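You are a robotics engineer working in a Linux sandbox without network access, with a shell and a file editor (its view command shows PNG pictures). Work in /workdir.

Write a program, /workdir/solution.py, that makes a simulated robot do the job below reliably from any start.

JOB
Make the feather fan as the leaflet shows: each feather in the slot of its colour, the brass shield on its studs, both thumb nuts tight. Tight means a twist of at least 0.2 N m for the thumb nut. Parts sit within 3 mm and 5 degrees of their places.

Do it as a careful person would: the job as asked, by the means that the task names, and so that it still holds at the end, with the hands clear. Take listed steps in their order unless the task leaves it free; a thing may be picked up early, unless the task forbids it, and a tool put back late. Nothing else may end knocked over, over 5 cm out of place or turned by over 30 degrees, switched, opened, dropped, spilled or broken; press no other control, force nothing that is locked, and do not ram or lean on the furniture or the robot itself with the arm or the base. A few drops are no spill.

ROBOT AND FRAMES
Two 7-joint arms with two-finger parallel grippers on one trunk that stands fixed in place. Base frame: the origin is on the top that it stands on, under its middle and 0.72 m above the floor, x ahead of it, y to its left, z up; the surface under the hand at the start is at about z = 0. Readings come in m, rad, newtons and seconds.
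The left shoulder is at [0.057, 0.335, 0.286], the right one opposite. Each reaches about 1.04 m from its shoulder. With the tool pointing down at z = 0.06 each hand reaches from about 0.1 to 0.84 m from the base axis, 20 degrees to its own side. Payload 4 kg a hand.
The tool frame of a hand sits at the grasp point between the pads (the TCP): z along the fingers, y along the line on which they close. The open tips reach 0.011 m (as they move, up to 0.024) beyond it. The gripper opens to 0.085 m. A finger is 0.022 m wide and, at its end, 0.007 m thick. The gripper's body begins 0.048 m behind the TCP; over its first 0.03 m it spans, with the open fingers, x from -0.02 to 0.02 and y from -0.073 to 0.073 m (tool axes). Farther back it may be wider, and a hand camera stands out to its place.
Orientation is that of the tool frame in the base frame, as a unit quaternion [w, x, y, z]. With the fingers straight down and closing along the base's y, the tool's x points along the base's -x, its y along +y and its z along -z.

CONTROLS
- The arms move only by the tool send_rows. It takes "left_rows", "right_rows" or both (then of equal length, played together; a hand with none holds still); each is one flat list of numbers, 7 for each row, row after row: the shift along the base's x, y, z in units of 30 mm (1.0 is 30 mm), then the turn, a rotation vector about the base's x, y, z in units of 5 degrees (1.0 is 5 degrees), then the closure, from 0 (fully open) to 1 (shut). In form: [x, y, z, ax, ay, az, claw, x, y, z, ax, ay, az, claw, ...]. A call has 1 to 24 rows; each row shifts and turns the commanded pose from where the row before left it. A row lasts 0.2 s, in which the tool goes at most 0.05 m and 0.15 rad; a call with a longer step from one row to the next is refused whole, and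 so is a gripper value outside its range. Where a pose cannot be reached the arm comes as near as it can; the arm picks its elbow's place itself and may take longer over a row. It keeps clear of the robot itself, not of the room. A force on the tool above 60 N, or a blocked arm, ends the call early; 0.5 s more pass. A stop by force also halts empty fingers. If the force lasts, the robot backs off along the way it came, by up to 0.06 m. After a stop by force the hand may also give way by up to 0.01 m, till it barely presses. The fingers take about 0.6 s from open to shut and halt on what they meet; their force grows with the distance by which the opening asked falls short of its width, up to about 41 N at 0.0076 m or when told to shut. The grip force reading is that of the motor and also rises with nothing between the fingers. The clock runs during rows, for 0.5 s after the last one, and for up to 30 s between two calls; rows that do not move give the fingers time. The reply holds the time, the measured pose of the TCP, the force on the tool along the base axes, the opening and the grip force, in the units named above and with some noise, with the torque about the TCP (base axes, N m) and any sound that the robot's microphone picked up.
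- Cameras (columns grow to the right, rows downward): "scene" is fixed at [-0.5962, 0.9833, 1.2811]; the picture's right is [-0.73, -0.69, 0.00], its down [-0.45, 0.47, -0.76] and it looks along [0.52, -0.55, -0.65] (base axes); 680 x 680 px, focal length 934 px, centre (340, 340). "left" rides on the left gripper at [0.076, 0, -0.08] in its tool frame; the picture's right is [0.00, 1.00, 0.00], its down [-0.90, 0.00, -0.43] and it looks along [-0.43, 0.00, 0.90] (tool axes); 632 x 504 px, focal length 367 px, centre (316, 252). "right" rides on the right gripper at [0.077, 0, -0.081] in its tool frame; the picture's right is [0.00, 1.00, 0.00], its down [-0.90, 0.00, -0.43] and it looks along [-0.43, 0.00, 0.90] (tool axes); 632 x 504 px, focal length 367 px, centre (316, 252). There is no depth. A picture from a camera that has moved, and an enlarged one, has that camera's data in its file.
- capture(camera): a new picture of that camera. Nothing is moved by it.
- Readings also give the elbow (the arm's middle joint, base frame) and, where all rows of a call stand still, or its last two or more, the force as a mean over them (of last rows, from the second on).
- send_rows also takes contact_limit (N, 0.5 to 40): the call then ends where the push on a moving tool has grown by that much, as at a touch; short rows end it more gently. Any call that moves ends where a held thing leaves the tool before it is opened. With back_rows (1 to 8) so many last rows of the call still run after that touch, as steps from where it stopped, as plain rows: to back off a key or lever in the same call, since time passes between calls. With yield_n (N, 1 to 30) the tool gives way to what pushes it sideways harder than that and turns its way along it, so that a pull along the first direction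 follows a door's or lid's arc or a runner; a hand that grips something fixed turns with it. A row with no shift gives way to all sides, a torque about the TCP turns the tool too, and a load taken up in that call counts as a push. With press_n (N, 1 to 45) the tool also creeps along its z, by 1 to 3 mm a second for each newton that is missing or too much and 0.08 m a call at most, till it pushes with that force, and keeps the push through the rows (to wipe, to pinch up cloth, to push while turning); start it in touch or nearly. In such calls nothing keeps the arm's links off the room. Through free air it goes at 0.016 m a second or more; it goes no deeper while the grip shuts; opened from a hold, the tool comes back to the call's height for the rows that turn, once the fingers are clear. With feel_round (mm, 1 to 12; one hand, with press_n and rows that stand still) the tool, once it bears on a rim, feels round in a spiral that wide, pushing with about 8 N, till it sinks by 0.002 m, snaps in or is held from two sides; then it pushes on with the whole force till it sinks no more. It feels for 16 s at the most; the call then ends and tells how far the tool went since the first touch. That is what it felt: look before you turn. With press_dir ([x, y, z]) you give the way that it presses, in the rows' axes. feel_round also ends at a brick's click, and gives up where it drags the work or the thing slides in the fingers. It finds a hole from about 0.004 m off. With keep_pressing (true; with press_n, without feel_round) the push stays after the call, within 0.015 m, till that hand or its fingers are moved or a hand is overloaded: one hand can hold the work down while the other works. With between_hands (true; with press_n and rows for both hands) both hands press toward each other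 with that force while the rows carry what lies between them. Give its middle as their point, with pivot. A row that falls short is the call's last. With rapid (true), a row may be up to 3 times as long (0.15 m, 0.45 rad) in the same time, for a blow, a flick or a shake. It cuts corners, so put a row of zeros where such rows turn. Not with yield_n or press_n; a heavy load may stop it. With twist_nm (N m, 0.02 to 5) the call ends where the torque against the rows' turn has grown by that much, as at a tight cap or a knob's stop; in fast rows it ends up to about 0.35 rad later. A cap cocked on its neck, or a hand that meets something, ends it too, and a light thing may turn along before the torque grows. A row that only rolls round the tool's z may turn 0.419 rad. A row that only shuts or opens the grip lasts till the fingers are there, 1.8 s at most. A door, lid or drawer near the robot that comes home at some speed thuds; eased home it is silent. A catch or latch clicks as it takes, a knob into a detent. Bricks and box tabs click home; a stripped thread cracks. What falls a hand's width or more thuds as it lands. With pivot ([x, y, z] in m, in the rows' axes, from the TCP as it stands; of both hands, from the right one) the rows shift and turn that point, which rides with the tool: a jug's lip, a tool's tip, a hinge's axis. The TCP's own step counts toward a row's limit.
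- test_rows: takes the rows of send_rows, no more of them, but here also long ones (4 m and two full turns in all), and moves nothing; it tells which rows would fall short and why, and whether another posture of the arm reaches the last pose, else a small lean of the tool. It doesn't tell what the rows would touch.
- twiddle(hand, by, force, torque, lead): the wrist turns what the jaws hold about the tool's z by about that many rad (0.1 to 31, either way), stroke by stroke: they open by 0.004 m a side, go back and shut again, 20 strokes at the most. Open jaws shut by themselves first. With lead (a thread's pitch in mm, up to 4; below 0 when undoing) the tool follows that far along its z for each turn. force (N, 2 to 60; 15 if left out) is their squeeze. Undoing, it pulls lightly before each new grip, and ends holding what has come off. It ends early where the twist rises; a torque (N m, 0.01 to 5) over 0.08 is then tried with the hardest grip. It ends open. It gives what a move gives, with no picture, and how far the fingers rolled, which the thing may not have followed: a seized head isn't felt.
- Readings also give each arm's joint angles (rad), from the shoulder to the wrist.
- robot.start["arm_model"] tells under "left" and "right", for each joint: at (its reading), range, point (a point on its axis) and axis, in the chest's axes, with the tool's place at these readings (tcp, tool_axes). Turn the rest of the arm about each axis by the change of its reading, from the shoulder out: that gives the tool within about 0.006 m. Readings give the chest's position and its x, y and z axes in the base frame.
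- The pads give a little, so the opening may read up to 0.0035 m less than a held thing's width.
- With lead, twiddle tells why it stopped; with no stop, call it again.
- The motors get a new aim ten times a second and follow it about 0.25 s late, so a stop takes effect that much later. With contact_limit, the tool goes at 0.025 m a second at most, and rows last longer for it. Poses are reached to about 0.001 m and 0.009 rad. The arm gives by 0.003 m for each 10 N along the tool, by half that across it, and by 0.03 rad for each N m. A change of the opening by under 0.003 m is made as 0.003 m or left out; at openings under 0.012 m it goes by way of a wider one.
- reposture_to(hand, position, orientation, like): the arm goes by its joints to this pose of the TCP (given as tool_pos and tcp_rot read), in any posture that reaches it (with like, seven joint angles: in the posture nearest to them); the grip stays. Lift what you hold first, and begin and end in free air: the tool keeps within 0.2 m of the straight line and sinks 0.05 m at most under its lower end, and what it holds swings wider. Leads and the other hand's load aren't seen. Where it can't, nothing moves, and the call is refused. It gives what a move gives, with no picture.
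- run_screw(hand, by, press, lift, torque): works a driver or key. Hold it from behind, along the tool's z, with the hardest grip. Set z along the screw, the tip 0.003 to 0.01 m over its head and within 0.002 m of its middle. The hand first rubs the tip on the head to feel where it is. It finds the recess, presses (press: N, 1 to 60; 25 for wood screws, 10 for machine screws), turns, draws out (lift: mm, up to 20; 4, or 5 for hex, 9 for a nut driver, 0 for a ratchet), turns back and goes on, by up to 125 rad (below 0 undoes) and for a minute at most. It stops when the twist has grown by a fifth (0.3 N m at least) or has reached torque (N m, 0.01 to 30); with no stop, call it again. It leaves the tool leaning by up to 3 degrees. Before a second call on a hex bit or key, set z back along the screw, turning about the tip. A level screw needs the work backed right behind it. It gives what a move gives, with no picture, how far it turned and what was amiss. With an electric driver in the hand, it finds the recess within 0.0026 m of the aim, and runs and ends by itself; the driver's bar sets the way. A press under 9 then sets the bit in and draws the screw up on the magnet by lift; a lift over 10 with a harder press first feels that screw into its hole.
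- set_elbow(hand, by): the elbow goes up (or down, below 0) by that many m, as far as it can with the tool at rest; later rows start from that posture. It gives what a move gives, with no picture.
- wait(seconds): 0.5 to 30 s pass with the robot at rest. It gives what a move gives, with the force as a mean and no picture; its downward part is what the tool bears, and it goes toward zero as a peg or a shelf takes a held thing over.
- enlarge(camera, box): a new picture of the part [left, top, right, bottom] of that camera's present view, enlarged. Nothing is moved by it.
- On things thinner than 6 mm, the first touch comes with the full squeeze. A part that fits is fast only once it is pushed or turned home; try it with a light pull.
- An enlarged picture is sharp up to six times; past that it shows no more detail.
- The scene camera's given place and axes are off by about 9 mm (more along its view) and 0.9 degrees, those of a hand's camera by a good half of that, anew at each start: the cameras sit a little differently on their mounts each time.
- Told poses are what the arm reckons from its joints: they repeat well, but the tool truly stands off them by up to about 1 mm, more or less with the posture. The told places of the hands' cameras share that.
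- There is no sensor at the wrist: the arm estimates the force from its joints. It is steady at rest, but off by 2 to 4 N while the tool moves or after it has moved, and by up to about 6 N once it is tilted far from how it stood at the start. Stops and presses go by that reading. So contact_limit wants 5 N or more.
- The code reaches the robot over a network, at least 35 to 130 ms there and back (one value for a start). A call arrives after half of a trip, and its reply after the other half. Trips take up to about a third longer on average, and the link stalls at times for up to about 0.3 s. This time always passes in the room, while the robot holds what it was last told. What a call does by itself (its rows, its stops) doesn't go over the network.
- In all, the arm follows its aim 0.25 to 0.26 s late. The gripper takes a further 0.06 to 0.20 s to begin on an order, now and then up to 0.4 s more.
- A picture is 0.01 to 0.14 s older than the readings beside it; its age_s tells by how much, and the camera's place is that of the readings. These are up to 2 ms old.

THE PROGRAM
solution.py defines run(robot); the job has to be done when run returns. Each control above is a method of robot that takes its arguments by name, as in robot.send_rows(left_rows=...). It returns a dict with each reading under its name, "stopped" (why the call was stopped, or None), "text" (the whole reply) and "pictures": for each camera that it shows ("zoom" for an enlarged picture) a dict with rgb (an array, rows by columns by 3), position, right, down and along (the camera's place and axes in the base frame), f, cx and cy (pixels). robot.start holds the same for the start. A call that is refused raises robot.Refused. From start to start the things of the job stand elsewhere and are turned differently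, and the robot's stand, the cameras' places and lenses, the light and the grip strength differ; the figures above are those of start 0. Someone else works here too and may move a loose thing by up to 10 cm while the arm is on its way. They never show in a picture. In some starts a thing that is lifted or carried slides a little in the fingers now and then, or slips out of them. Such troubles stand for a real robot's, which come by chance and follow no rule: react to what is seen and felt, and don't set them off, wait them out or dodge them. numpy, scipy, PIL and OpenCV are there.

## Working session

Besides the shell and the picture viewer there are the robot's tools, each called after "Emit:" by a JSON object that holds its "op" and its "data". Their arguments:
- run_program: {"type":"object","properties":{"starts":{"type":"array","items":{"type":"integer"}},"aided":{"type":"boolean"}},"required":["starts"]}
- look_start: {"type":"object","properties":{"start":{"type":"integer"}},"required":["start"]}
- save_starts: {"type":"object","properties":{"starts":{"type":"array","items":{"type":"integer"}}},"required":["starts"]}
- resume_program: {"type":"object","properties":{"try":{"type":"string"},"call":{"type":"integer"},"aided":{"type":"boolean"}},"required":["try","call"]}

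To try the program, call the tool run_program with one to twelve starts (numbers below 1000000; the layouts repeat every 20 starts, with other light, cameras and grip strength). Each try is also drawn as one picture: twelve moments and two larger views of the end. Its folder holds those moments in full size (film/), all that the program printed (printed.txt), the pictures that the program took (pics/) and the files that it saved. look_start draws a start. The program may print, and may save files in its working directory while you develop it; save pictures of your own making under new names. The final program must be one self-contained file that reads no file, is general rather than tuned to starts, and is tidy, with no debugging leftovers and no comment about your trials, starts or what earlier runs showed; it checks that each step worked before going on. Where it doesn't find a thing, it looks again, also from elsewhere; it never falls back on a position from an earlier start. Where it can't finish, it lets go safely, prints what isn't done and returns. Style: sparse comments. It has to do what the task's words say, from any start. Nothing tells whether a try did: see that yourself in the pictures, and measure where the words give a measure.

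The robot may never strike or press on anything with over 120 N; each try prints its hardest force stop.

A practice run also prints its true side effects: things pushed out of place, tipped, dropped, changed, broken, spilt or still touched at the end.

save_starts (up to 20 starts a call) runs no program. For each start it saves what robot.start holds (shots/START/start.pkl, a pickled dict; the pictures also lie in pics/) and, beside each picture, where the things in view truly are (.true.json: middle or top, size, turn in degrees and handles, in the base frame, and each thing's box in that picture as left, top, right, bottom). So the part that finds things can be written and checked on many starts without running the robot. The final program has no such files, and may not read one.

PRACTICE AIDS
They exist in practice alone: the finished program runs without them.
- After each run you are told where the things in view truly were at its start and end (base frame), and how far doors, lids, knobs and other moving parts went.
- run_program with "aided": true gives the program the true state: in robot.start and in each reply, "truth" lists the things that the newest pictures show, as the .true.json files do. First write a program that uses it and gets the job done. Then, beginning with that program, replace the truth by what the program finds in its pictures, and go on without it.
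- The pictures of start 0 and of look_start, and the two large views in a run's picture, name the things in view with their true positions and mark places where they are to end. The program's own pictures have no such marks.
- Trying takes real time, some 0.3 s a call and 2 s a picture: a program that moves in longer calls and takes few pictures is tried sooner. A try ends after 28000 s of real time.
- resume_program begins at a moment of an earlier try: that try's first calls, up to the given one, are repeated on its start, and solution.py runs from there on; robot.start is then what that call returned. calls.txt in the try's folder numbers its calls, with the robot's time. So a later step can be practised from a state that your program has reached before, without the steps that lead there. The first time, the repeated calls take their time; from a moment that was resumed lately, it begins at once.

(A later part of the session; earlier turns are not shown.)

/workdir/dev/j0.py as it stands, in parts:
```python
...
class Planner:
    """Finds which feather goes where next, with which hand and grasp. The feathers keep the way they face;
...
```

Emit:
{"op": "run_program", "data": {"starts": [67,68,69,70,71,72,73,74,75,76,77,78], "aided": true}}

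```text
start 67: the program ran to its end; ended at 1629 s after 653 calls; force stops 0; side effects: none; picture: runs/025_start67/film.png
truly, at the start (base frame, m): marble fan foot middle [0.31, 0.085, 0.045], turned -90.0 degrees; red feather middle [0.3, 0.389, 0.098], turned -90.0 degrees; green feather middle [0.38, 0.419, 0.098], turned -90.0 degrees; brown feather middle [0.3, 0.265, 0.098], turned -90.0 degrees; brown feather middle [0.38, 0.295, 0.098], turned -90.0 degrees; green feather middle [0.38, 0.357, 0.098], turned -90.0 degrees; red feather middle [0.3, 0.327, 0.098], turned -90.0 degrees; yellow feather middle [0.38, -0.265, 0.076], turned -90.0 degrees; blue feather middle [0.3, -0.235, 0.076], turned -90.0 degrees; white feather middle [0.38, -0.327, 0.076], turned -90.0 degrees; blue feather middle [0.3, -0.359, 0.076], turned -90.0 degrees; yellow feather middle [0.3, -0.297, 0.076], turned -90.0 degrees; brass shield middle [0.215, -0.29, 0.044], turned -90.0 degrees; thumb nut middle [0.215, 0.27, 0.016], turned -90.0 degrees; thumb nut middle [0.215, 0.34, 0.016], turned -90.0 degrees; blue duster middle [0.587, 0.42, 0.018], its own corners [[0.578, 0.432, 0.001], [0.553, 0.339, 0.001], [0.671, 0.402, 0.001], [0.605, 0.533, 0.001]], 28% lying open
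truly, at the end (base frame, m): marble fan foot middle [0.31, 0.084, 0.045], turned -90.0 degrees; red feather middle [0.359, -0.009, 0.111], turned -90.0 degrees; green feather middle [0.359, 0.146, 0.132], turned -90.0 degrees; brown feather middle [0.355, 0.109, 0.144], turned -90.0 degrees; brown feather middle [0.355, 0.06, 0.144], turned -90.0 degrees; green feather middle [0.359, 0.023, 0.132], turned -90.0 degrees; red feather middle [0.357, 0.178, 0.111], turned -90.0 degrees; yellow feather middle [0.329, 0.15, 0.104], turned -90.0 degrees; blue feather middle [0.329, 0.12, 0.119], turned -90.0 degrees; white feather middle [0.332, 0.086, 0.124], turned -90.0 degrees; blue feather middle [0.329, 0.049, 0.119], turned -90.0 degrees; yellow feather middle [0.33, 0.019, 0.104], turned -90.0 degrees; brass shield middle [0.283, 0.084, 0.057], turned -90.0 degrees; thumb nut middle [0.272, 0.016, 0.04], turned -85.0 degrees; thumb nut middle [0.272, 0.152, 0.04], turned -131.0 degrees; feather fan leaflet middle [0.595, -0.3, 0.133], turned -90.0 degrees
The fan is finished.

start 68: the program ran to its end; ended at 1234 s after 562 calls; force stops 0; side effects: none; picture: runs/025_start68/film.png
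truly, at the start (base frame, m): marble fan foot middle [0.31, 0.085, 0.045], turned -90.0 degrees; red feather middle [0.3, 0.389, 0.098], turned -90.0 degrees; green feather middle [0.38, 0.419, 0.098], turned -90.0 degrees; brown feather middle [0.3, 0.265, 0.098], turned -90.0 degrees; brown feather middle [0.38, 0.295, 0.098], turned -90.0 degrees; green feather middle [0.38, 0.357, 0.098], turned -90.0 degrees; red feather middle [0.3, 0.327, 0.098], turned -90.0 degrees; yellow feather middle [0.38, -0.265, 0.076], turned -90.0 degrees; blue feather middle [0.3, -0.235, 0.076], turned -90.0 degrees; white feather middle [0.38, -0.327, 0.076], turned -90.0 degrees; blue feather middle [0.3, -0.359, 0.076], turned -90.0 degrees; yellow feather middle [0.3, -0.297, 0.076], turned -90.0 degrees; brass shield middle [0.215, -0.29, 0.044], turned -90.0 degrees; thumb nut middle [0.215, 0.27, 0.016], turned -90.0 degrees; thumb nut middle [0.215, 0.34, 0.016], turned -90.0 degrees; feather fan leaflet middle [0.595, -0.3, 0.133], turned -90.0 degrees
truly, at the end (base frame, m): marble fan foot middle [0.31, 0.085, 0.045], turned -90.0 degrees; red feather middle [0.358, -0.009, 0.111], turned -90.0 degrees; green feather middle [0.358, 0.146, 0.132], turned -90.0 degrees; brown feather middle [0.359, 0.109, 0.144], turned -90.0 degrees; brown feather middle [0.358, 0.061, 0.144], turned -90.0 degrees; green feather middle [0.358, 0.024, 0.132], turned -90.0 degrees; red feather middle [0.356, 0.179, 0.111], turned -90.0 degrees; yellow feather middle [0.33, 0.15, 0.104], turned -90.0 degrees; blue feather middle [0.328, 0.121, 0.119], turned -90.0 degrees; white feather middle [0.331, 0.085, 0.124], turned -90.0 degrees; blue feather middle [0.33, 0.049, 0.119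], turned -90.0 degrees; yellow feather middle [0.33, 0.02, 0.104], turned -90.0 degrees; brass shield middle [0.284, 0.085, 0.057], turned -90.0 degrees; thumb nut middle [0.272, 0.017, 0.04], turned -87.0 degrees; thumb nut middle [0.272, 0.153, 0.04], turned -125.0 degrees; blue duster middle [0.587, 0.42, 0.018], its own corners [[0.578, 0.432, 0.001], [0.553, 0.339, 0.001], [0.671, 0.401, 0.001], [0.606, 0.533, 0.001]], 28% lying open
The fan is finished.

start 69: the program ran to its end; ended at 1298 s after 583 calls; force stops 0; side effects: none; picture: runs/025_start69/film.png
truly, at the start (base frame, m): marble fan foot middle [0.31, 0.085, 0.045], turned -90.0 degrees; red feather middle [0.3, 0.389, 0.098], turned -90.0 degrees; green feather middle [0.38, 0.419, 0.098], turned -90.0 degrees; brown feather middle [0.3, 0.265, 0.098], turned -90.0 degrees; brown feather middle [0.38, 0.295, 0.098], turned -90.0 degrees; green feather middle [0.38, 0.357, 0.098], turned -90.0 degrees; red feather middle [0.3, 0.327, 0.098], turned -90.0 degrees; yellow feather middle [0.38, -0.265, 0.076], turned -90.0 degrees; blue feather middle [0.3, -0.235, 0.076], turned -90.0 degrees; white feather middle [0.38, -0.327, 0.076], turned -90.0 degrees; blue feather middle [0.3, -0.359, 0.076], turned -90.0 degrees; yellow feather middle [0.3, -0.297, 0.076], turned -90.0 degrees; brass shield middle [0.215, -0.29, 0.044], turned -90.0 degrees; thumb nut middle [0.215, 0.27, 0.016], turned -90.0 degrees; thumb nut middle [0.215, 0.34, 0.016], turned -90.0 degrees; feather fan leaflet middle [0.595, -0.3, 0.133], turned -90.0 degrees
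truly, at the end (base frame, m): marble fan foot middle [0.31, 0.085, 0.045], turned -90.0 degrees; red feather middle [0.359, -0.009, 0.111], turned -90.0 degrees; green feather middle [0.359, 0.146, 0.132], turned -90.0 degrees; brown feather middle [0.358, 0.109, 0.144], turned -90.0 degrees; brown feather middle [0.358, 0.061, 0.144], turned -90.0 degrees; green feather middle [0.358, 0.023, 0.132], turned -90.0 degrees; red feather middle [0.357, 0.179, 0.111], turned -90.0 degrees; yellow feather middle [0.329, 0.15, 0.104], turned -90.0 degrees; blue feather middle [0.329, 0.12, 0.119], turned -90.0 degrees; white feather middle [0.328, 0.085, 0.124], turned -90.0 degrees; blue feather middle [0.332, 0.049, 0.119], turned -90.0 degrees; yellow feather middle [0.33, 0.019, 0.104], turned -90.0 degrees; brass shield middle [0.284, 0.085, 0.057], turned -90.0 degrees; thumb nut middle [0.272, 0.153, 0.04], turned -84.0 degrees; thumb nut middle [0.272, 0.017, 0.04], turned -123.0 degrees; blue duster middle [0.587, 0.42, 0.018], its own corners [[0.578, 0.432, 0.001], [0.553, 0.339, 0.001], [0.671, 0.401, 0.001], [0.606, 0.533, 0.001]], 28% lying open
The fan is finished.

start 70: the program ran to its end; ended at 1431 s after 657 calls; force stops 0; side effects: none; picture: runs/025_start70/film.png
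truly, at the start (base frame, m): marble fan foot middle [0.31, 0.085, 0.045], turned -90.0 degrees; red feather middle [0.3, 0.389, 0.098], turned -90.0 degrees; green feather middle [0.38, 0.419, 0.098], turned -90.0 degrees; brown feather middle [0.3, 0.265, 0.098], turned -90.0 degrees; brown feather middle [0.38, 0.295, 0.098], turned -90.0 degrees; green feather middle [0.38, 0.357, 0.098], turned -90.0 degrees; red feather middle [0.3, 0.327, 0.098], turned -90.0 degrees; yellow feather middle [0.38, -0.265, 0.076], turned -90.0 degrees; blue feather middle [0.3, -0.235, 0.076], turned -90.0 degrees; white feather middle [0.38, -0.327, 0.076], turned -90.0 degrees; blue feather middle [0.3, -0.359, 0.076], turned -90.0 degrees; yellow feather middle [0.3, -0.297, 0.076], turned -90.0 degrees; brass shield middle [0.215, -0.29, 0.044], turned -90.0 degrees; thumb nut middle [0.215, 0.27, 0.016], turned -90.0 degrees; thumb nut middle [0.215, 0.34, 0.016], turned -90.0 degrees; feather fan leaflet middle [0.595, -0.3, 0.133], turned -90.0 degrees
truly, at the end (base frame, m): marble fan foot middle [0.31, 0.084, 0.045], turned -90.0 degrees; red feather middle [0.359, -0.01, 0.111], turned -90.0 degrees; green feather middle [0.36, 0.146, 0.132], turned -90.0 degrees; brown feather middle [0.36, 0.108, 0.144], turned -90.0 degrees; brown feather middle [0.359, 0.06, 0.144], turned -90.0 degrees; green feather middle [0.359, 0.023, 0.132], turned -90.0 degrees; red feather middle [0.357, 0.178, 0.111], turned -90.0 degrees; yellow feather middle [0.329, 0.15, 0.104], turned -90.0 degrees; blue feather middle [0.329, 0.049, 0.119], turned -90.0 degrees; white feather middle [0.329, 0.084, 0.124], turned -91.0 degrees; blue feather middle [0.328, 0.12, 0.119],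 turned -90.0 degrees; yellow feather middle [0.332, 0.019, 0.104], turned -90.0 degrees; brass shield middle [0.284, 0.084, 0.057], turned -90.0 degrees; thumb nut middle [0.272, 0.016, 0.04], turned -87.0 degrees; thumb nut middle [0.272, 0.152, 0.04], turned -131.0 degrees; blue duster middle [0.587, 0.42, 0.018], its own corners [[0.578, 0.432, 0.001], [0.553, 0.339, 0.001], [0.671, 0.401, 0.001], [0.606, 0.533, 0.001]], 28% lying open
The fan is finished.

start 71: the program ran to its end; ended at 1256 s after 569 calls; force stops 0; side effects: none; picture: runs/025_start71/film.png
truly, at the start (base frame, m): marble fan foot middle [0.31, 0.085, 0.045], turned -90.0 degrees; red feather middle [0.3, 0.389, 0.098], turned -90.0 degrees; green feather middle [0.38, 0.419, 0.098], turned -90.0 degrees; brown feather middle [0.3, 0.265, 0.098], turned -90.0 degrees; brown feather middle [0.38, 0.295, 0.098], turned -90.0 degrees; green feather middle [0.38, 0.357, 0.098], turned -90.0 degrees; red feather middle [0.3, 0.327, 0.098], turned -90.0 degrees; yellow feather middle [0.38, -0.265, 0.076], turned -90.0 degrees; blue feather middle [0.3, -0.235, 0.076], turned -90.0 degrees; white feather middle [0.38, -0.327, 0.076], turned -90.0 degrees; blue feather middle [0.3, -0.359, 0.076], turned -90.0 degrees; yellow feather middle [0.3, -0.297, 0.076], turned -90.0 degrees; brass shield middle [0.215, -0.29, 0.044], turned -90.0 degrees; thumb nut middle [0.215, 0.27, 0.016], turned -90.0 degrees; thumb nut middle [0.215, 0.34, 0.016], turned -90.0 degrees; blue duster middle [0.587, 0.42, 0.018], its own corners [[0.578, 0.432, 0.001], [0.553, 0.339, 0.001], [0.671, 0.402, 0.001], [0.605, 0.533, 0.001]], 28% lying open
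truly, at the end (base frame, m): marble fan foot middle [0.31, 0.085, 0.045], turned -90.0 degrees; red feather middle [0.36, -0.009, 0.111], turned -90.0 degrees; green feather middle [0.36, 0.147, 0.132], turned -90.0 degrees; brown feather middle [0.357, 0.109, 0.144], turned -90.0 degrees; brown feather middle [0.358, 0.061, 0.144], turned -90.0 degrees; green feather middle [0.359, 0.024, 0.132], turned -90.0 degrees; red feather middle [0.357, 0.179, 0.111], turned -90.0 degrees; yellow feather middle [0.329, 0.151, 0.104], turned -90.0 degrees; blue feather middle [0.329, 0.121, 0.119], turned -90.0 degrees; white feather middle [0.329, 0.082, 0.124], turned -90.0 degrees; blue feather middle [0.331, 0.05, 0.119], turned -90.0 degrees; yellow feather middle [0.33, 0.02, 0.104], turned -90.0 degrees; brass shield middle [0.284, 0.084, 0.057], turned -90.0 degrees; thumb nut middle [0.272, 0.153, 0.04], turned -91.0 degrees; thumb nut middle [0.272, 0.017, 0.04], turned -123.0 degrees; blue duster middle [0.587, 0.42, 0.018], its own corners [[0.578, 0.432, 0.001], [0.553, 0.339, 0.001], [0.671, 0.402, 0.001], [0.605, 0.533, 0.001]], 28% lying open
The fan is finished.

start 72: the program ran to its end; ended at 1266 s after 574 calls; force stops 0; side effects: none; picture: runs/025_start72/film.png
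truly, at the start (base frame, m): marble fan foot middle [0.31, 0.085, 0.045], turned -90.0 degrees; red feather middle [0.3, 0.389, 0.098], turned -90.0 degrees; green feather middle [0.38, 0.419, 0.098], turned -90.0 degrees; brown feather middle [0.3, 0.265, 0.098], turned -90.0 degrees; brown feather middle [0.38, 0.295, 0.098], turned -90.0 degrees; green feather middle [0.38, 0.357, 0.098], turned -90.0 degrees; red feather middle [0.3, 0.327, 0.098], turned -90.0 degrees; yellow feather middle [0.38, -0.265, 0.076], turned -90.0 degrees; blue feather middle [0.3, -0.235, 0.076], turned -90.0 degrees; white feather middle [0.38, -0.327, 0.076], turned -90.0 degrees; blue feather middle [0.3, -0.359, 0.076], turned -90.0 degrees; yellow feather middle [0.3, -0.297, 0.076], turned -90.0 degrees; brass shield middle [0.215, -0.29, 0.044], turned -90.0 degrees; thumb nut middle [0.215, 0.27, 0.016], turned -90.0 degrees; thumb nut middle [0.215, 0.34, 0.016], turned -90.0 degrees; feather fan leaflet middle [0.595, -0.3, 0.133], turned -90.0 degrees
truly, at the end (base frame, m): marble fan foot middle [0.307, 0.087, 0.045], turned -91.0 degrees; red feather middle [0.355, -0.008, 0.111], turned -91.0 degrees; green feather middle [0.355, 0.025, 0.132], turned -91.0 degrees; brown feather middle [0.358, 0.11, 0.144], turned -91.0 degrees; brown feather middle [0.356, 0.062, 0.144], turned -91.0 degrees; green feather middle [0.357, 0.147, 0.132], turned -91.0 degrees; red feather middle [0.357, 0.18, 0.111], turned -91.0 degrees; yellow feather middle [0.328, 0.152, 0.104], turned -91.0 degrees; blue feather middle [0.328, 0.122, 0.119], turned -91.0 degrees; white feather middle [0.323, 0.086, 0.124], turned -91.0 degrees; blue feather middle [0.326, 0.051, 0.119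], turned -91.0 degrees; yellow feather middle [0.326, 0.021, 0.104], turned -91.0 degrees; brass shield middle [0.282, 0.087, 0.057], turned -91.0 degrees; thumb nut middle [0.268, 0.019, 0.04], turned -90.0 degrees; thumb nut middle [0.27, 0.155, 0.04], turned -129.0 degrees; blue duster middle [0.587, 0.42, 0.018], its own corners [[0.578, 0.432, 0.001], [0.553, 0.339, 0.001], [0.671, 0.402, 0.001], [0.605, 0.533, 0.001]], 28% lying open
The fan is finished.

start 73: the program ran to its end; ended at 1902 s after 727 calls; force stops 0; side effects: mantel yellow1 is still touched; picture: runs/025_start73/film.png
truly, at the start (base frame, m): marble fan foot middle [0.31, 0.085, 0.045], turned -90.0 degrees; red feather middle [0.3, 0.389, 0.098], turned -90.0 degrees; green feather middle [0.38, 0.419, 0.098], turned -90.0 degrees; brown feather middle [0.3, 0.265, 0.098], turned -90.0 degrees; brown feather middle [0.38, 0.295, 0.098], turned -90.0 degrees; green feather middle [0.38, 0.357, 0.098], turned -90.0 degrees; red feather middle [0.3, 0.327, 0.098], turned -90.0 degrees; yellow feather middle [0.38, -0.265, 0.076], turned -90.0 degrees; blue feather middle [0.3, -0.235, 0.076], turned -90.0 degrees; white feather middle [0.38, -0.327, 0.076], turned -90.0 degrees; blue feather middle [0.3, -0.359, 0.076], turned -90.0 degrees; yellow feather middle [0.3, -0.297, 0.076], turned -90.0 degrees; brass shield middle [0.215, -0.29, 0.044], turned -90.0 degrees; thumb nut middle [0.215, 0.27, 0.016], turned -90.0 degrees; thumb nut middle [0.215, 0.34, 0.016], turned -90.0 degrees; feather fan leaflet middle [0.595, -0.3, 0.133], turned -90.0 degrees
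truly, at the end (base frame, m): marble fan foot middle [0.31, 0.085, 0.045], turned -90.0 degrees; red feather middle [0.359, -0.009, 0.111], turned -90.0 degrees; green feather middle [0.363, 0.024, 0.132], turned -90.0 degrees; brown feather middle [0.359, 0.109, 0.144], turned 90.0 degrees; brown feather middle [0.359, 0.061, 0.144], turned 90.0 degrees; green feather middle [0.358, 0.146, 0.132], turned 90.0 degrees; red feather middle [0.359, 0.179, 0.111], turned -90.0 degrees; yellow feather middle [0.33, 0.15, 0.104], turned 90.0 degrees; blue feather middle [0.331, 0.121, 0.119], turned -90.0 degrees; white feather middle [0.38, -0.327, 0.076], turned -90.0 degrees; blue feather middle [0.3, -0.359, 0.076], turned -90.0 degrees; yellow feather middle [0.436, 0.081, 0.251], turned -81.0 degrees; brass shield middle [0.215, -0.29, 0.044], turned -90.0 degrees; thumb nut middle [0.215, 0.27, 0.016], turned -90.0 degrees; thumb nut middle [0.215, 0.34, 0.016], turned -90.0 degrees; feather board middle [0.33, 0.0, 0.016], turned -90.0 degrees
feathers too long

start 74: the program ran to its end; ended at 1908 s after 720 calls; force stops 0; side effects: none; picture: runs/025_start74/film.png
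truly, at the start (base frame, m): marble fan foot middle [0.31, 0.085, 0.045], turned -90.0 degrees; red feather middle [0.3, 0.389, 0.098], turned -90.0 degrees; green feather middle [0.38, 0.419, 0.098], turned -90.0 degrees; brown feather middle [0.3, 0.265, 0.098], turned -90.0 degrees; brown feather middle [0.38, 0.295, 0.098], turned -90.0 degrees; green feather middle [0.38, 0.357, 0.098], turned -90.0 degrees; red feather middle [0.3, 0.327, 0.098], turned -90.0 degrees; yellow feather middle [0.38, -0.265, 0.076], turned -90.0 degrees; blue feather middle [0.3, -0.235, 0.076], turned -90.0 degrees; white feather middle [0.38, -0.327, 0.076], turned -90.0 degrees; blue feather middle [0.3, -0.359, 0.076], turned -90.0 degrees; yellow feather middle [0.3, -0.297, 0.076], turned -90.0 degrees; brass shield middle [0.215, -0.29, 0.044], turned -90.0 degrees; thumb nut middle [0.215, 0.27, 0.016], turned -90.0 degrees; thumb nut middle [0.215, 0.34, 0.016], turned -90.0 degrees; feather fan leaflet middle [0.595, -0.3, 0.133], turned -90.0 degrees
truly, at the end (base frame, m): marble fan foot middle [0.31, 0.085, 0.045], turned -90.0 degrees; red feather middle [0.358, -0.009, 0.111], turned -90.0 degrees; green feather middle [0.358, 0.146, 0.132], turned -90.0 degrees; brown feather middle [0.357, 0.109, 0.144], turned -90.0 degrees; brown feather middle [0.358, 0.061, 0.144], turned -90.0 degrees; green feather middle [0.358, 0.024, 0.132], turned -90.0 degrees; red feather middle [0.36, 0.179, 0.111], turned -90.0 degrees; yellow feather middle [0.329, 0.15, 0.104], turned 90.0 degrees; blue feather middle [0.33, 0.049, 0.119], turned -90.0 degrees; white feather middle [0.331, 0.085, 0.124], turned -90.0 degrees; blue feather middle [0.329, 0.121, 0.119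], turned -90.0 degrees; yellow feather middle [0.354, 0.293, 0.02], turned -12.0 degrees; brass shield middle [0.215, -0.29, 0.044], turned -90.0 degrees; thumb nut middle [0.215, 0.27, 0.016], turned -90.0 degrees; thumb nut middle [0.215, 0.34, 0.016], turned -90.0 degrees; feather board middle [0.33, 0.0, 0.016], turned -90.0 degrees
feathers too long

start 75: the program ran to its end; ended at 1901 s after 590 calls; force stops 0; side effects: none; picture: runs/025_start75/film.png
truly, at the start (base frame, m): marble fan foot middle [0.31, 0.085, 0.045], turned -90.0 degrees; red feather middle [0.3, 0.389, 0.098], turned -90.0 degrees; green feather middle [0.38, 0.419, 0.098], turned -90.0 degrees; brown feather middle [0.3, 0.265, 0.098], turned -90.0 degrees; brown feather middle [0.38, 0.295, 0.098], turned -90.0 degrees; green feather middle [0.38, 0.357, 0.098], turned -90.0 degrees; red feather middle [0.3, 0.327, 0.098], turned -90.0 degrees; yellow feather middle [0.38, -0.265, 0.076], turned -90.0 degrees; blue feather middle [0.3, -0.235, 0.076], turned -90.0 degrees; white feather middle [0.38, -0.327, 0.076], turned -90.0 degrees; blue feather middle [0.3, -0.359, 0.076], turned -90.0 degrees; yellow feather middle [0.3, -0.297, 0.076], turned -90.0 degrees; brass shield middle [0.215, -0.29, 0.044], turned -90.0 degrees; thumb nut middle [0.215, 0.27, 0.016], turned -90.0 degrees; thumb nut middle [0.215, 0.34, 0.016], turned -90.0 degrees; feather fan leaflet middle [0.595, -0.3, 0.133], turned -90.0 degrees
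truly, at the end (base frame, m): marble fan foot middle [0.31, 0.085, 0.045], turned -90.0 degrees; red feather middle [0.347, 0.324, 0.014], turned -168.0 degrees; green feather middle [0.358, 0.024, 0.132], turned -90.0 degrees; brown feather middle [0.358, 0.109, 0.144], turned -90.0 degrees; brown feather middle [0.357, 0.061, 0.144], turned -90.0 degrees; green feather middle [0.359, 0.146, 0.132], turned -90.0 degrees; red feather middle [0.359, -0.009, 0.111], turned -90.0 degrees; yellow feather middle [0.38, -0.265, 0.076], turned -90.0 degrees; blue feather middle [0.3, -0.235, 0.076], turned -90.0 degrees; white feather middle [0.38, -0.327, 0.076], turned -90.0 degrees; blue feather middle [0.3, -0.359, 0.076], turned -90.0 degrees; yellow feather middle [0.3, -0.297, 0.076], turned -90.0 degrees; brass shield middle [0.215, -0.29, 0.044], turned -90.0 degrees; thumb nut middle [0.215, 0.27, 0.016], turned -90.0 degrees; thumb nut middle [0.215, 0.34, 0.016], turned -90.0 degrees; feather board middle [0.33, 0.0, 0.016], turned -90.0 degrees
feathers too long

start 76: the program ran to its end; ended at 1905 s after 618 calls; force stops 0; side effects: none; picture: runs/025_start76/film.png
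truly, at the start (base frame, m): marble fan foot middle [0.31, 0.085, 0.045], turned -90.0 degrees; red feather middle [0.3, 0.389, 0.098], turned -90.0 degrees; green feather middle [0.38, 0.419, 0.098], turned -90.0 degrees; brown feather middle [0.3, 0.265, 0.098], turned -90.0 degrees; brown feather middle [0.38, 0.295, 0.098], turned -90.0 degrees; green feather middle [0.38, 0.357, 0.098], turned -90.0 degrees; red feather middle [0.3, 0.327, 0.098], turned -90.0 degrees; yellow feather middle [0.38, -0.265, 0.076], turned -90.0 degrees; blue feather middle [0.3, -0.235, 0.076], turned -90.0 degrees; white feather middle [0.38, -0.327, 0.076], turned -90.0 degrees; blue feather middle [0.3, -0.359, 0.076], turned -90.0 degrees; yellow feather middle [0.3, -0.297, 0.076], turned -90.0 degrees; brass shield middle [0.215, -0.29, 0.044], turned -90.0 degrees; thumb nut middle [0.215, 0.27, 0.016], turned -90.0 degrees; thumb nut middle [0.215, 0.34, 0.016], turned -90.0 degrees; feather fan leaflet middle [0.595, -0.3, 0.133], turned -90.0 degrees
truly, at the end (base frame, m): marble fan foot middle [0.31, 0.085, 0.045], turned -90.0 degrees; red feather middle [0.358, -0.009, 0.111], turned -90.0 degrees; green feather middle [0.358, 0.146, 0.132], turned 90.0 degrees; brown feather middle [0.359, 0.109, 0.144], turned -90.0 degrees; brown feather middle [0.357, 0.061, 0.144], turned -90.0 degrees; green feather middle [0.358, 0.024, 0.132], turned -90.0 degrees; red feather middle [0.357, 0.179, 0.111], turned -90.0 degrees; yellow feather middle [0.341, -0.247, 0.025], turned -64.0 degrees; blue feather middle [0.301, -0.235, 0.076], turned -90.0 degrees; white feather middle [0.436, -0.2, 0.014], turned -75.0 degrees; blue feather middle [0.329, 0.049, 0.119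], turned -90.0 degrees; yellow feather middle [0.273, -0.226, 0.014], turned -25.0 degrees; brass shield middle [0.215, -0.29, 0.044], turned -90.0 degrees; thumb nut middle [0.215, 0.27, 0.016], turned -90.0 degrees; thumb nut middle [0.215, 0.34, 0.016], turned -90.0 degrees; feather fan leaflet middle [0.595, -0.3, 0.133], turned -90.0 degrees
feathers too long

start 77: the program ran to its end; ended at 1901 s after 699 calls; force stops 0; side effects: none; picture: runs/025_start77/film.png
truly, at the start (base frame, m): marble fan foot middle [0.31, 0.085, 0.045], turned -90.0 degrees; red feather middle [0.3, 0.389, 0.098], turned -90.0 degrees; green feather middle [0.38, 0.419, 0.098], turned -90.0 degrees; brown feather middle [0.3, 0.265, 0.098], turned -90.0 degrees; brown feather middle [0.38, 0.295, 0.098], turned -90.0 degrees; green feather middle [0.38, 0.357, 0.098], turned -90.0 degrees; red feather middle [0.3, 0.327, 0.098], turned -90.0 degrees; yellow feather middle [0.38, -0.265, 0.076], turned -90.0 degrees; blue feather middle [0.3, -0.235, 0.076], turned -90.0 degrees; white feather middle [0.38, -0.327, 0.076], turned -90.0 degrees; blue feather middle [0.3, -0.359, 0.076], turned -90.0 degrees; yellow feather middle [0.3, -0.297, 0.076], turned -90.0 degrees; brass shield middle [0.215, -0.29, 0.044], turned -90.0 degrees; thumb nut middle [0.215, 0.27, 0.016], turned -90.0 degrees; thumb nut middle [0.215, 0.34, 0.016], turned -90.0 degrees; feather fan leaflet middle [0.595, -0.3, 0.133], turned -90.0 degrees
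truly, at the end (base frame, m): marble fan foot middle [0.31, 0.085, 0.045], turned -90.0 degrees; red feather middle [0.359, -0.009, 0.111], turned -90.0 degrees; green feather middle [0.357, 0.146, 0.132], turned -90.0 degrees; brown feather middle [0.359, 0.109, 0.144], turned -90.0 degrees; brown feather middle [0.355, 0.061, 0.144], turned -90.0 degrees; green feather middle [0.357, 0.024, 0.132], turned -90.0 degrees; red feather middle [0.355, 0.179, 0.111], turned 90.0 degrees; yellow feather middle [0.33, 0.15, 0.104], turned -90.0 degrees; blue feather middle [0.33, 0.121, 0.119], turned -90.0 degrees; white feather middle [0.311, 0.135, 0.044], turned -24.0 degrees; blue feather middle [0.3, -0.359, 0.076], turned -90.0 degrees; yellow feather middle [0.329, 0.02, 0.104], turned -90.0 degrees; brass shield middle [0.215, -0.29, 0.044], turned -90.0 degrees; thumb nut middle [0.215, 0.27, 0.016], turned -90.0 degrees; thumb nut middle [0.215, 0.34, 0.016], turned -90.0 degrees; feather board middle [0.33, 0.0, 0.016], turned -90.0 degrees
feathers too long

start 78: the program ran to its end; ended at 1901 s after 691 calls; force stops 0; side effects: none; picture: runs/025_start78/film.png
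truly, at the start (base frame, m): marble fan foot middle [0.31, 0.085, 0.045], turned -90.0 degrees; red feather middle [0.3, 0.389, 0.098], turned -90.0 degrees; green feather middle [0.38, 0.419, 0.098], turned -90.0 degrees; brown feather middle [0.3, 0.265, 0.098], turned -90.0 degrees; brown feather middle [0.38, 0.295, 0.098], turned -90.0 degrees; green feather middle [0.38, 0.357, 0.098], turned -90.0 degrees; red feather middle [0.3, 0.327, 0.098], turned -90.0 degrees; yellow feather middle [0.38, -0.265, 0.076], turned -90.0 degrees; blue feather middle [0.3, -0.235, 0.076], turned -90.0 degrees; white feather middle [0.38, -0.327, 0.076], turned -90.0 degrees; blue feather middle [0.3, -0.359, 0.076], turned -90.0 degrees; yellow feather middle [0.3, -0.297, 0.076], turned -90.0 degrees; brass shield middle [0.215, -0.29, 0.044], turned -90.0 degrees; thumb nut middle [0.215, 0.27, 0.016], turned -90.0 degrees; thumb nut middle [0.215, 0.34, 0.016], turned -90.0 degrees; feather fan leaflet middle [0.595, -0.3, 0.133], turned -90.0 degrees
truly, at the end (base frame, m): marble fan foot middle [0.31, 0.085, 0.045], turned -90.0 degrees; red feather middle [0.358, -0.009, 0.111], turned -90.0 degrees; green feather middle [0.359, 0.146, 0.132], turned -90.0 degrees; brown feather middle [0.359, 0.109, 0.144], turned -90.0 degrees; brown feather middle [0.356, 0.061, 0.144], turned -90.0 degrees; green feather middle [0.358, 0.024, 0.132], turned -90.0 degrees; red feather middle [0.36, 0.179, 0.111], turned -90.0 degrees; yellow feather middle [0.329, 0.15, 0.104], turned -90.0 degrees; blue feather middle [0.332, 0.121, 0.119], turned -90.0 degrees; white feather middle [0.335, 0.369, 0.014], turned 163.0 degrees; blue feather middle [0.329, 0.049, 0.119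], turned -90.0 degrees; yellow feather middle [0.328, 0.02, 0.104], turned -90.0 degrees; brass shield middle [0.215, -0.29, 0.044], turned -90.0 degrees; thumb nut middle [0.215, 0.27, 0.016], turned -90.0 degrees; thumb nut middle [0.215, 0.34, 0.016], turned -90.0 degrees; blue duster middle [0.587, 0.42, 0.018], its own corners [[0.578, 0.432, 0.001], [0.553, 0.339, 0.001], [0.671, 0.401, 0.001], [0.606, 0.533, 0.001]], 28% lying open
feathers too long
```

```bash
cd /workdir/dev
cp k1.py old/k1_025.py; cp j0.py old/j0_025.py; cp j1.py old/j1_025.py; cp v2.py old/v2_025.py
for n in 67 68 69 70 71 72; do echo == $n; grep -E "MISHAP|REFUSED|rock|# (recover|pick_up|drag|redraw|set_down|shelve|follow_board)|examined|None" ../runs/025_start$n/log.txt | sed 's/  */ /g' | cut -c1-170; done
```

```text
== 67
 157.7 REFUSED reposture_to it found no way there; nothing moved [-0.27, 0.19, -1.16, 2.21, -2.29, -0.32, -0.28] [-1.21, -0.23, -0.48, 2.39, -0.82, 1.0, -0.58]
 161.2 REFUSED reposture_to it found no way there; nothing moved [-0.27, 0.19, -1.16, 2.21, -2.29, -0.32, -0.28] [-0.83, -0.02, -0.91, 2.3, -1.56, 0.35, -0.43]
 229.8 MISHAP go the brown feather slipped in the left hand [0.0, 0.0851]
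 244.3 # recover call 97 real 448
 297.1 examined (array([399.3, 169.7, 14.5, 81.5, 8.4, 12.1]), 'true-est [ 0.5 -0.2 0.2] yaw -77.0 tilt 82')
 297.1 # redraw call 113 real 519
 297.1 # pick_up call 113 real 519
 331.7 # set_down call 122 real 556
 331.7 route right None
 365.4 # recover call 128 real 652
 428.0 examined (array([ 289.6, -140.6, 16.9, -126.9, 6.5, 120.3]), 'true-est [ 0.3 -0.8 1.2] yaw -96.0 tilt 93')
 428.0 # redraw call 146 real 814
 428.0 # pick_up call 146 real 814
 570.3 route left None
1627.9 END [('marble fan foot', [0.31, 0.084, 0.045], -90.0, 0), ('brass shield', [0.283, 0.084, 0.057], -90.0, 0), ('thumb nut', [0.272, 0.016, 0.04], -85.0, 0), ('thumb
== 68
 153.0 REFUSED reposture_to it found no way there; nothing moved [-0.23, 0.17, -1.11, 2.21, -2.33, -0.31, -0.25] [-1.14, -0.22, -0.43, 2.4, -0.81, 0.98, -0.6]
 156.2 REFUSED reposture_to it found no way there; nothing moved [-0.23, 0.17, -1.11, 2.21, -2.33, -0.31, -0.25] [-0.76, -0.03, -0.84, 2.31, -1.58, 0.34, -0.42]
 560.0 rock from 2.3
 564.4 rocked to 0.1 [2.8, -0.1, 9.0]
1233.5 END [('marble fan foot', [0.31, 0.085, 0.045], -90.0, 0), ('brass shield', [0.284, 0.085, 0.057], -90.0, 0), ('thumb nut', [0.272, 0.153, 0.04], -125.0, 0), ('blue
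== 69
 153.2 REFUSED reposture_to it found no way there; nothing moved [-0.21, 0.17, -1.1, 2.2, -2.34, -0.33, -0.25] [-1.24, -0.25, -0.49, 2.41, -0.83, 1.0, -0.58]
 156.5 REFUSED reposture_to it found no way there; nothing moved [-0.21, 0.17, -1.1, 2.2, -2.34, -0.33, -0.25] [-0.79, -0.04, -0.86, 2.3, -1.57, 0.35, -0.42]
 566.7 rock from 7.8
 571.4 rocked to 0.1 [1.3, -1.5, 9.3]
1298.2 END [('marble fan foot', [0.31, 0.085, 0.045], -90.0, 0), ('brass shield', [0.284, 0.085, 0.057], -90.0, 0), ('thumb nut', [0.272, 0.153, 0.04], -84.0, 0), ('blue 
== 70
 153.9 REFUSED reposture_to it found no way there; nothing moved [-0.25, 0.19, -1.14, 2.2, -2.31, -0.33, -0.27] [-1.24, -0.24, -0.49, 2.4, -0.83, 1.01, -0.59]
 157.2 REFUSED reposture_to it found no way there; nothing moved [-0.25, 0.19, -1.14, 2.2, -2.31, -0.33, -0.27] [-0.8, -0.03, -0.87, 2.3, -1.59, 0.34, -0.41]
 474.4 REFUSED reposture_to it found no way there; nothing moved [0.49, 1.03, -1.15, 1.84, -1.23, -0.67, -1.3] [0.39, -0.14, -0.4, 2.16, -0.45, 0.62, -2.02]
 477.1 REFUSED reposture_to it found no way there; nothing moved [0.49, 1.03, -1.15, 1.84, -1.23, -0.67, -1.3] [0.44, 0.44, -0.77, 2.0, -0.81, -0.03, -1.7]
 552.5 MISHAP go the white feather slipped in the left hand [0.0, 0.0205]
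 571.0 # recover call 273 real 1132
 602.5 examined (array([ 430. , -251.1, 19.4, 7.3, 66.1, -0.5]), 'true-est [ 0.9 0.6 -1. ] yaw 86.0 tilt 67')
 602.5 # redraw call 287 real 1229
 602.5 # pick_up call 287 real 1229
 639.9 REFUSED reposture_to it found no way there; nothing moved [1.0, 0.47, 0.54, 2.31, 1.01, 0.62, -0.16] [0.58, 0.3, 0.77, 2.38, 1.95, -0.43, 0.71]
 695.2 REFUSED reposture_to it found no way there; nothing moved [1.26, 0.29, 0.09, 2.08, -2.66, 0.0, -0.32] [-0.11, 0.37, -0.14, 2.01, -0.87, 1.36, -0.98]
 784.7 rock from 9.7
 789.7 rocked to 1.1 [0.4, 0.7, 6.6]
1430.7 END [('marble fan foot', [0.31, 0.084, 0.045], -90.0, 0), ('brass shield', [0.284, 0.084, 0.057], -90.0, 0), ('thumb nut', [0.272, 0.016, 0.04], -87.0, 0), ('thumb
== 71
 152.0 REFUSED reposture_to it found no way there; nothing moved [-0.21, 0.17, -1.09, 2.21, -2.34, -0.31, -0.24] [-1.22, -0.24, -0.48, 2.4, -0.82, 1.0, -0.58]
 155.2 REFUSED reposture_to it found no way there; nothing moved [-0.21, 0.17, -1.09, 2.21, -2.34, -0.31, -0.24] [-0.73, -0.04, -0.8, 2.31, -1.6, 0.35, -0.39]
1256.1 END [('marble fan foot', [0.31, 0.085, 0.045], -90.0, 0), ('brass shield', [0.284, 0.084, 0.057], -90.0, 0), ('thumb nut', [0.272, 0.153, 0.04], -91.0, 0), ('thumb
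== 72
 152.4 REFUSED reposture_to it found no way there; nothing moved [-0.22, 0.16, -1.09, 2.21, -2.36, -0.31, -0.22] [-1.1, -0.22, -0.39, 2.4, -0.8, 0.98, -0.61]
 155.7 REFUSED reposture_to it found no way there; nothing moved [-0.22, 0.16, -1.09, 2.21, -2.36, -0.31, -0.22] [-0.72, -0.02, -0.79, 2.31, -1.6, 0.34, -0.38]
1265.9 END [('marble fan foot', [0.307, 0.087, 0.045], -91.0, 0), ('brass shield', [0.282, 0.087, 0.057], -91.0, 0), ('thumb nut', [0.27, 0.155, 0.04], -129.0, 0), ('blue
```

```bash
cd /workdir/dev; for n in 75 76; do echo == $n; grep -E "@@|MISHAP|ODD|# (recover|pick_up|drag|redraw|set_down|shelve|follow_board)|examined|DONE" ../runs/025_start$n/log.txt | sed 's/  */ /g; s/array//g; s/call.*//; s/true-est//; s/ feather//g' | cut -c1-140; done
```

```text
== 75
 150.6 @@ FORCED DROP at [322.9 393.7 166.5 8.2 -6. 2.6]
 153.8 MISHAP go the red slipped in the left hand [0.0, 0.0851]
 167.3 ODD [('red', [0.267, 0.354, 0.028], 139.0, 102), ('feather board', [0.33, 0.0, 0.016], -90.0, 0)]
 167.3 # recover 
 211.7 examined (([308.9, 403.7, 43. , 109.4, 48.4, -87.9]), ' [ 1.5 0.5 -0.3] yaw 139.0 tilt 102')
 211.7 # redraw 
 211.7 # pick_up 
 211.7 # drag 
 268.2 DONE  [-0.1 -4.5 -1.4] yaw -90.0 tilt 44
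 299.2 DONE  [-1. -4.1 -2.3] yaw -90.0 tilt 27
 324.3 DONE  [-1.9 -3.9 -2.1] yaw -90.0 tilt 12
 347.9 DONE  [ 0.2 5.5 -1.9] yaw -90.0 tilt 11
 375.9 DONE  [ 0.3 5.6 -1.7] yaw -90.0 tilt 27
 375.9 MISHAP fill a red lies out of reach [0.0203, 0.0851]
 389.7 ODD [('red', [0.267, 0.354, 0.028], 139.0, 102), ('feather board', [0.33, 0.0, 0.016], -90.0, 0)]
 389.7 # recover 
 448.7 examined (([308.8, 403.7, 43.5, 109.4, 48.5, -88. ]), ' [ 2.1 0.6 -0.2] yaw 139.0 tilt 102')
 448.7 # redraw 
 448.7 # pick_up 
 494.0 MISHAP go the right arm finds no way to [0.3 0.3 0.1] [0.0851, 0.0119]
 494.0 # shelve 
 494.0 MISHAP go the right arm finds no way to [0.3 0.3 0.1] [0.0851, 0.0119]
 494.0 # set_down 
 531.0 ODD [('red', [0.326, -0.143, 0.014], 59.0, 92), ('feather board', [0.33, 0.0, 0.016], -90.0, 0)]
 531.0 # recover 
 564.4 examined (([ 384.4, -178.4, 16.5, -111.9, 29.8, 107.8]), ' [ 0.2 -0.6 1.3] yaw 59.0 tilt 92')
 564.4 # redraw 
 564.4 # pick_up 
 639.7 DONE  [-0.8 1.2 -0.5] yaw 91.0 tilt 1
 653.0 @@ FORCED DROP at [346.6 261.7 106.6 -18. 2. -0.8]
 656.5 MISHAP go the red slipped in the left hand [0.0, 0.0851]
 671.7 ODD [('red', [0.339, 0.321, 0.024], -153.0, 82), ('feather board', [0.33, 0.0, 0.016], -90.0, 0)]
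 671.7 # recover 
 730.0 examined (([366.6, 259.5, 15.4, -54.2, -65. , -41. ]), ' [-0.1 1.2 0.9] yaw -153.0 tilt 82')
 730.0 # redraw 
 730.0 # pick_up 
 730.0 # drag 
 779.4 # recover 
 842.0 examined (([366.4, 259.7, 15.3, -54.6, -64.7, -40.9]), ' [-0.1 0.9 0.7] yaw -153.0 tilt 82')
 842.0 # redraw 
 842.0 # pick_up 
 842.0 # drag 
 889.5 # recover 
 951.7 examined (([366.1, 259.6, 15.4, -54.8, -64.7, -41.2]), ' [-0.1 0.8 0.6] yaw -153.0 tilt 82')
 951.7 # redraw 
 951.7 # pick_up 
 951.7 # drag 
 995.5 # recover 
1058.9 examined (([366.4, 259.7, 15.3, -54.9, -64.7, -41.5]), ' [-0.1 0.3 0.7] yaw -154.0 tilt 82')
1058.9 # redraw 
1058.9 # pick_up 
1058.9 # drag 
1106.1 # recover 
1168.7 examined (([366.1, 259.5, 15. , -55.6, -64.5, -41.8]), ' [-0.3 0.9 0.3] yaw -154.0 tilt 82')
1168.7 # redraw 
1168.7 # pick_up 
1168.7 # drag 
1215.9 MISHAP fill a red lies out of reach [0.0851, 0.0]
1224.6 ODD [('red', [0.341, 0.322, 0.023], -155.0, 83), ('feather board', [0.33, 0.0, 0.016], -90.0, 0)]
1224.6 # recover 
1284.2 examined (([365.8, 259.5, 15.3, -56.5, -64.1, -42.4]), ' [-0.3 1.2 0.7] yaw -155.0 tilt 83')
1284.2 # redraw 
1284.2 # pick_up 
1284.2 # drag 
1332.3 # recover 
1393.2 examined (([360.6, 258.8, 17.3, -82.9, 61. , 77.2]), ' [ 0.7 -0.8 0.3] yaw -165.0 tilt 92')
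1393.2 # redraw 
1393.2 # pick_up 
1393.2 # drag 
1419.2 # recover 
1467.4 examined (([361. , 258.6, 16.9, -81.8, 62.3, 76.8]), ' [ 0.2 -1. 0.2] yaw -166.0 tilt 92')
1467.4 # redraw 
1467.4 # pick_up 
1467.4 # drag 
1494.1 # recover 
1541.6 examined (([359.9, 258.2, 16.9, -81.1, 62.4, 75.6]), ' [ 0.3 -0.7 0.3] yaw -168.0 tilt 92')
1541.6 # redraw 
1541.6 # pick_up 
1541.6 # drag 
1571.1 # recover 
1622.6 examined (([360.7, 258.2, 16.6, -81.7, 61.6, 75.4]), ' [ 0. -0.5 0.4] yaw -167.0 tilt 92')
1622.6 # redraw 
1622.6 # pick_up 
1622.6 # drag 
1644.9 MISHAP fill a red lies out of reach [0.0, 0.0]
1670.0 ODD [('red', [0.346, 0.324, 0.014], -167.0, 92), ('feather board', [0.33, 0.0, 0.016], -90.0, 0)]
1670.0 # recover 
1730.3 examined (([360.6, 258.1, 17.1, -81.6, 62.1, 76.1]), ' [ 0.5 -0.8 0.5] yaw -167.0 tilt 92')
1730.3 # redraw 
1730.3 # pick_up 
1730.3 # drag 
1755.9 # recover 
1802.8 examined (([360.1, 258. , 17. , -81.1, 62.2, 75. ]), ' [ 0.4 -1.2 0.3] yaw -168.0 tilt 92')
1802.8 # redraw 
1802.8 # pick_up 
1802.8 # drag 
1830.0 # recover 
1876.5 examined (([360.4, 257.8, 17.2, -81.1, 62. , 74.9]), ' [ 0.8 -0.9 0.6] yaw -168.0 tilt 92')
1876.5 # redraw 
1876.5 # pick_up 
1876.5 # drag 
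== 76
 172.8 DONE  [-0.2 -5.7 -0.4] yaw -90.0 tilt 44
 203.8 DONE  [-0.3 -5.6 -1.7] yaw -90.0 tilt 27
 229.7 DONE  [-1.3 -5.5 -1.9] yaw -90.0 tilt 12
 260.4 DONE  [ 0.5 3.9 -2.1] yaw -90.0 tilt 11
 274.0 @@ FORCED DROP at [398. 360.4 104.7 -8.4 -1.6 0.4]
 277.3 MISHAP go the green slipped in the left hand [0.0024, 0.0851]
 277.3 # set_down 
 325.7 ODD [('green', [0.33, -0.164, 0.014], 55.0, 92), ('feather board', [0.33, 0.0, 0.016], -90.0, 0)]
 325.7 # recover 
 360.0 examined (([ 385. , -201.2, 16.6, -109.6, 33.7, 105.6]), ' [ 0.2 0.6 -0.5] yaw 55.0 tilt 92')
 360.0 # redraw 
 360.0 # pick_up 
 438.3 DONE  [ 2.2 -0.6 -0.5] yaw 90.0 tilt 1
 471.1 DONE  [-0.6 4.2 -2.3] yaw 90.0 tilt 27
 498.7 DONE  [-1.7 4.6 -1.4] yaw -90.0 tilt 44
 547.8 @@ FORCED DROP at [ 286.7 -185.9 134.4 11.2 1.3 0.2]
 551.1 MISHAP go the yellow slipped in the left hand [0.0, 0.0851]
 572.6 ODD [('yellow', [0.274, -0.226, 0.014], -15.0, 93), ('feather board', [0.33, 0.0, 0.016], -90.0, 0)]
 572.6 # recover 
 607.8 examined (([ 285.3, -182.1, 17.7, 62.2, -75.7, 54.2]), ' [-1.3 -0.5 1. ] yaw -15.0 tilt 93')
 607.8 # redraw 
 607.8 # pick_up 
 607.8 # drag 
 645.1 # recover 
 692.1 examined (([ 286.1, -182.3, 17.6, 60.8, -76.5, 53.1]), ' [-1.2 -1. 1. ] yaw -17.0 tilt 93')
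 692.1 # redraw 
 692.1 # pick_up 
 692.1 # drag 
 725.8 # recover 
 772.0 examined (([ 287. , -182.5, 17.7, 59.2, -77.9, 52.2]), ' [-1.1 -0.5 1.3] yaw -18.0 tilt 93')
 772.0 # redraw 
 772.0 # pick_up 
 772.0 # drag 
 807.2 # recover 
 853.5 examined (([ 288.2, -182.9, 17.5, 56.5, -78.9, 50.7]), ' [-1.3 -0.2 0.7] yaw -21.0 tilt 93')
 853.5 # redraw 
 853.5 # pick_up 
 853.5 # drag 
 887.2 # recover 
 933.7 examined (([ 288.9, -183.2, 17.4, 55.7, -79.7, 49. ]), ' [-0.8 -0.7 0.7] yaw -23.0 tilt 93')
 933.7 # redraw 
 933.7 # pick_up 
 933.7 # drag 
1017.4 @@ FORCED DROP at [ 398.1 -212.2 116.9 -0.3 -1.7 0.4]
1020.7 MISHAP go the yellow slipped in the left hand [0.0, 0.0851]
1038.6 ODD [('yellow', [0.34, -0.246, 0.025], -64.0, 77), ('yellow', [0.272, -0.225, 0.014], -23.0, 93), ('feather board', [0.33, 0.0, 0.016
1038.6 # recover 
1071.6 examined (([ 379. , -225.6, 16.2, 22.6, -74.9, 18.6]), ' [-0.7 0.1 0.4] yaw -64.0 tilt 77')
1071.6 # redraw 
1071.6 # pick_up 
1071.6 # drag 
1106.1 # recover 
1171.9 examined (([ 378.9, -225.2, 16.1, 24.7, -74.3, 15.9]), ' [-0.5 -0.3 0.5] yaw -64.0 tilt 77')
1171.9 # redraw 
1171.9 # pick_up 
1171.9 # drag 
1201.3 # recover 
1267.7 examined (([ 378.9, -225.4, 16.4, 24. , -74.6, 16.7]), ' [-0.7 -0.2 0.4] yaw -64.0 tilt 77')
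1267.7 # redraw 
1267.7 # pick_up 
1267.7 # drag 
1298.7 # recover 
1362.8 examined (([ 379.2, -225.3, 16.2, 24.9, -74.2, 15.6]), ' [-0.5 -1. 1.1] yaw -64.0 tilt 77')
1362.8 # redraw 
1362.8 # pick_up 
1362.8 # drag 
1393.6 # recover 
1460.8 examined (([ 379.4, -225.3, 16. , 24.6, -74.4, 16.1]), ' [-0.1 -1.2 0.5] yaw -64.0 tilt 77')
1460.8 # redraw 
1460.8 # pick_up 
1460.8 # drag 
1547.3 DONE  [ 0.7 -4.5 -0.7] yaw -90.0 tilt 20
1567.7 @@ FORCED DROP at [ 340.2 -210. 177.8 -7.4 11.5 6.5]
1571.5 MISHAP go the white slipped in the left hand [0.0, 0.0851]
1592.6 ODD [('yellow', [0.341, -0.247, 0.025], -64.0, 77), ('white', [0.436, -0.2, 0.014], -75.0, 94), ('yellow', [0.272, -0.225, 0.014], -2
1592.6 # recover 
1626.6 examined (([ 289.7, -183.5, 17.1, 55. , -79.3, 48.7]), ' [-1.1 -0.3 0.7] yaw -23.0 tilt 93')
1626.6 # redraw 
1626.6 # pick_up 
1626.6 # drag 
1664.8 # recover 
1746.8 examined (([ 290.3, -183.7, 17.3, 89.2, 58.5, -84.7]), ' [0.7 0.4 1.7] yaw -24.0 tilt 93')
1746.8 # redraw 
1746.8 # pick_up 
1746.8 # drag 
1782.3 # recover 
1848.1 examined (([ 290.9, -184.1, 17.2, 53.9, -80.1, 48.3]), ' [-1.1 -0.2 1.6] yaw -24.0 tilt 93')
1848.1 # redraw 
1848.1 # pick_up 
1848.1 # drag 
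1884.8 # recover 
```

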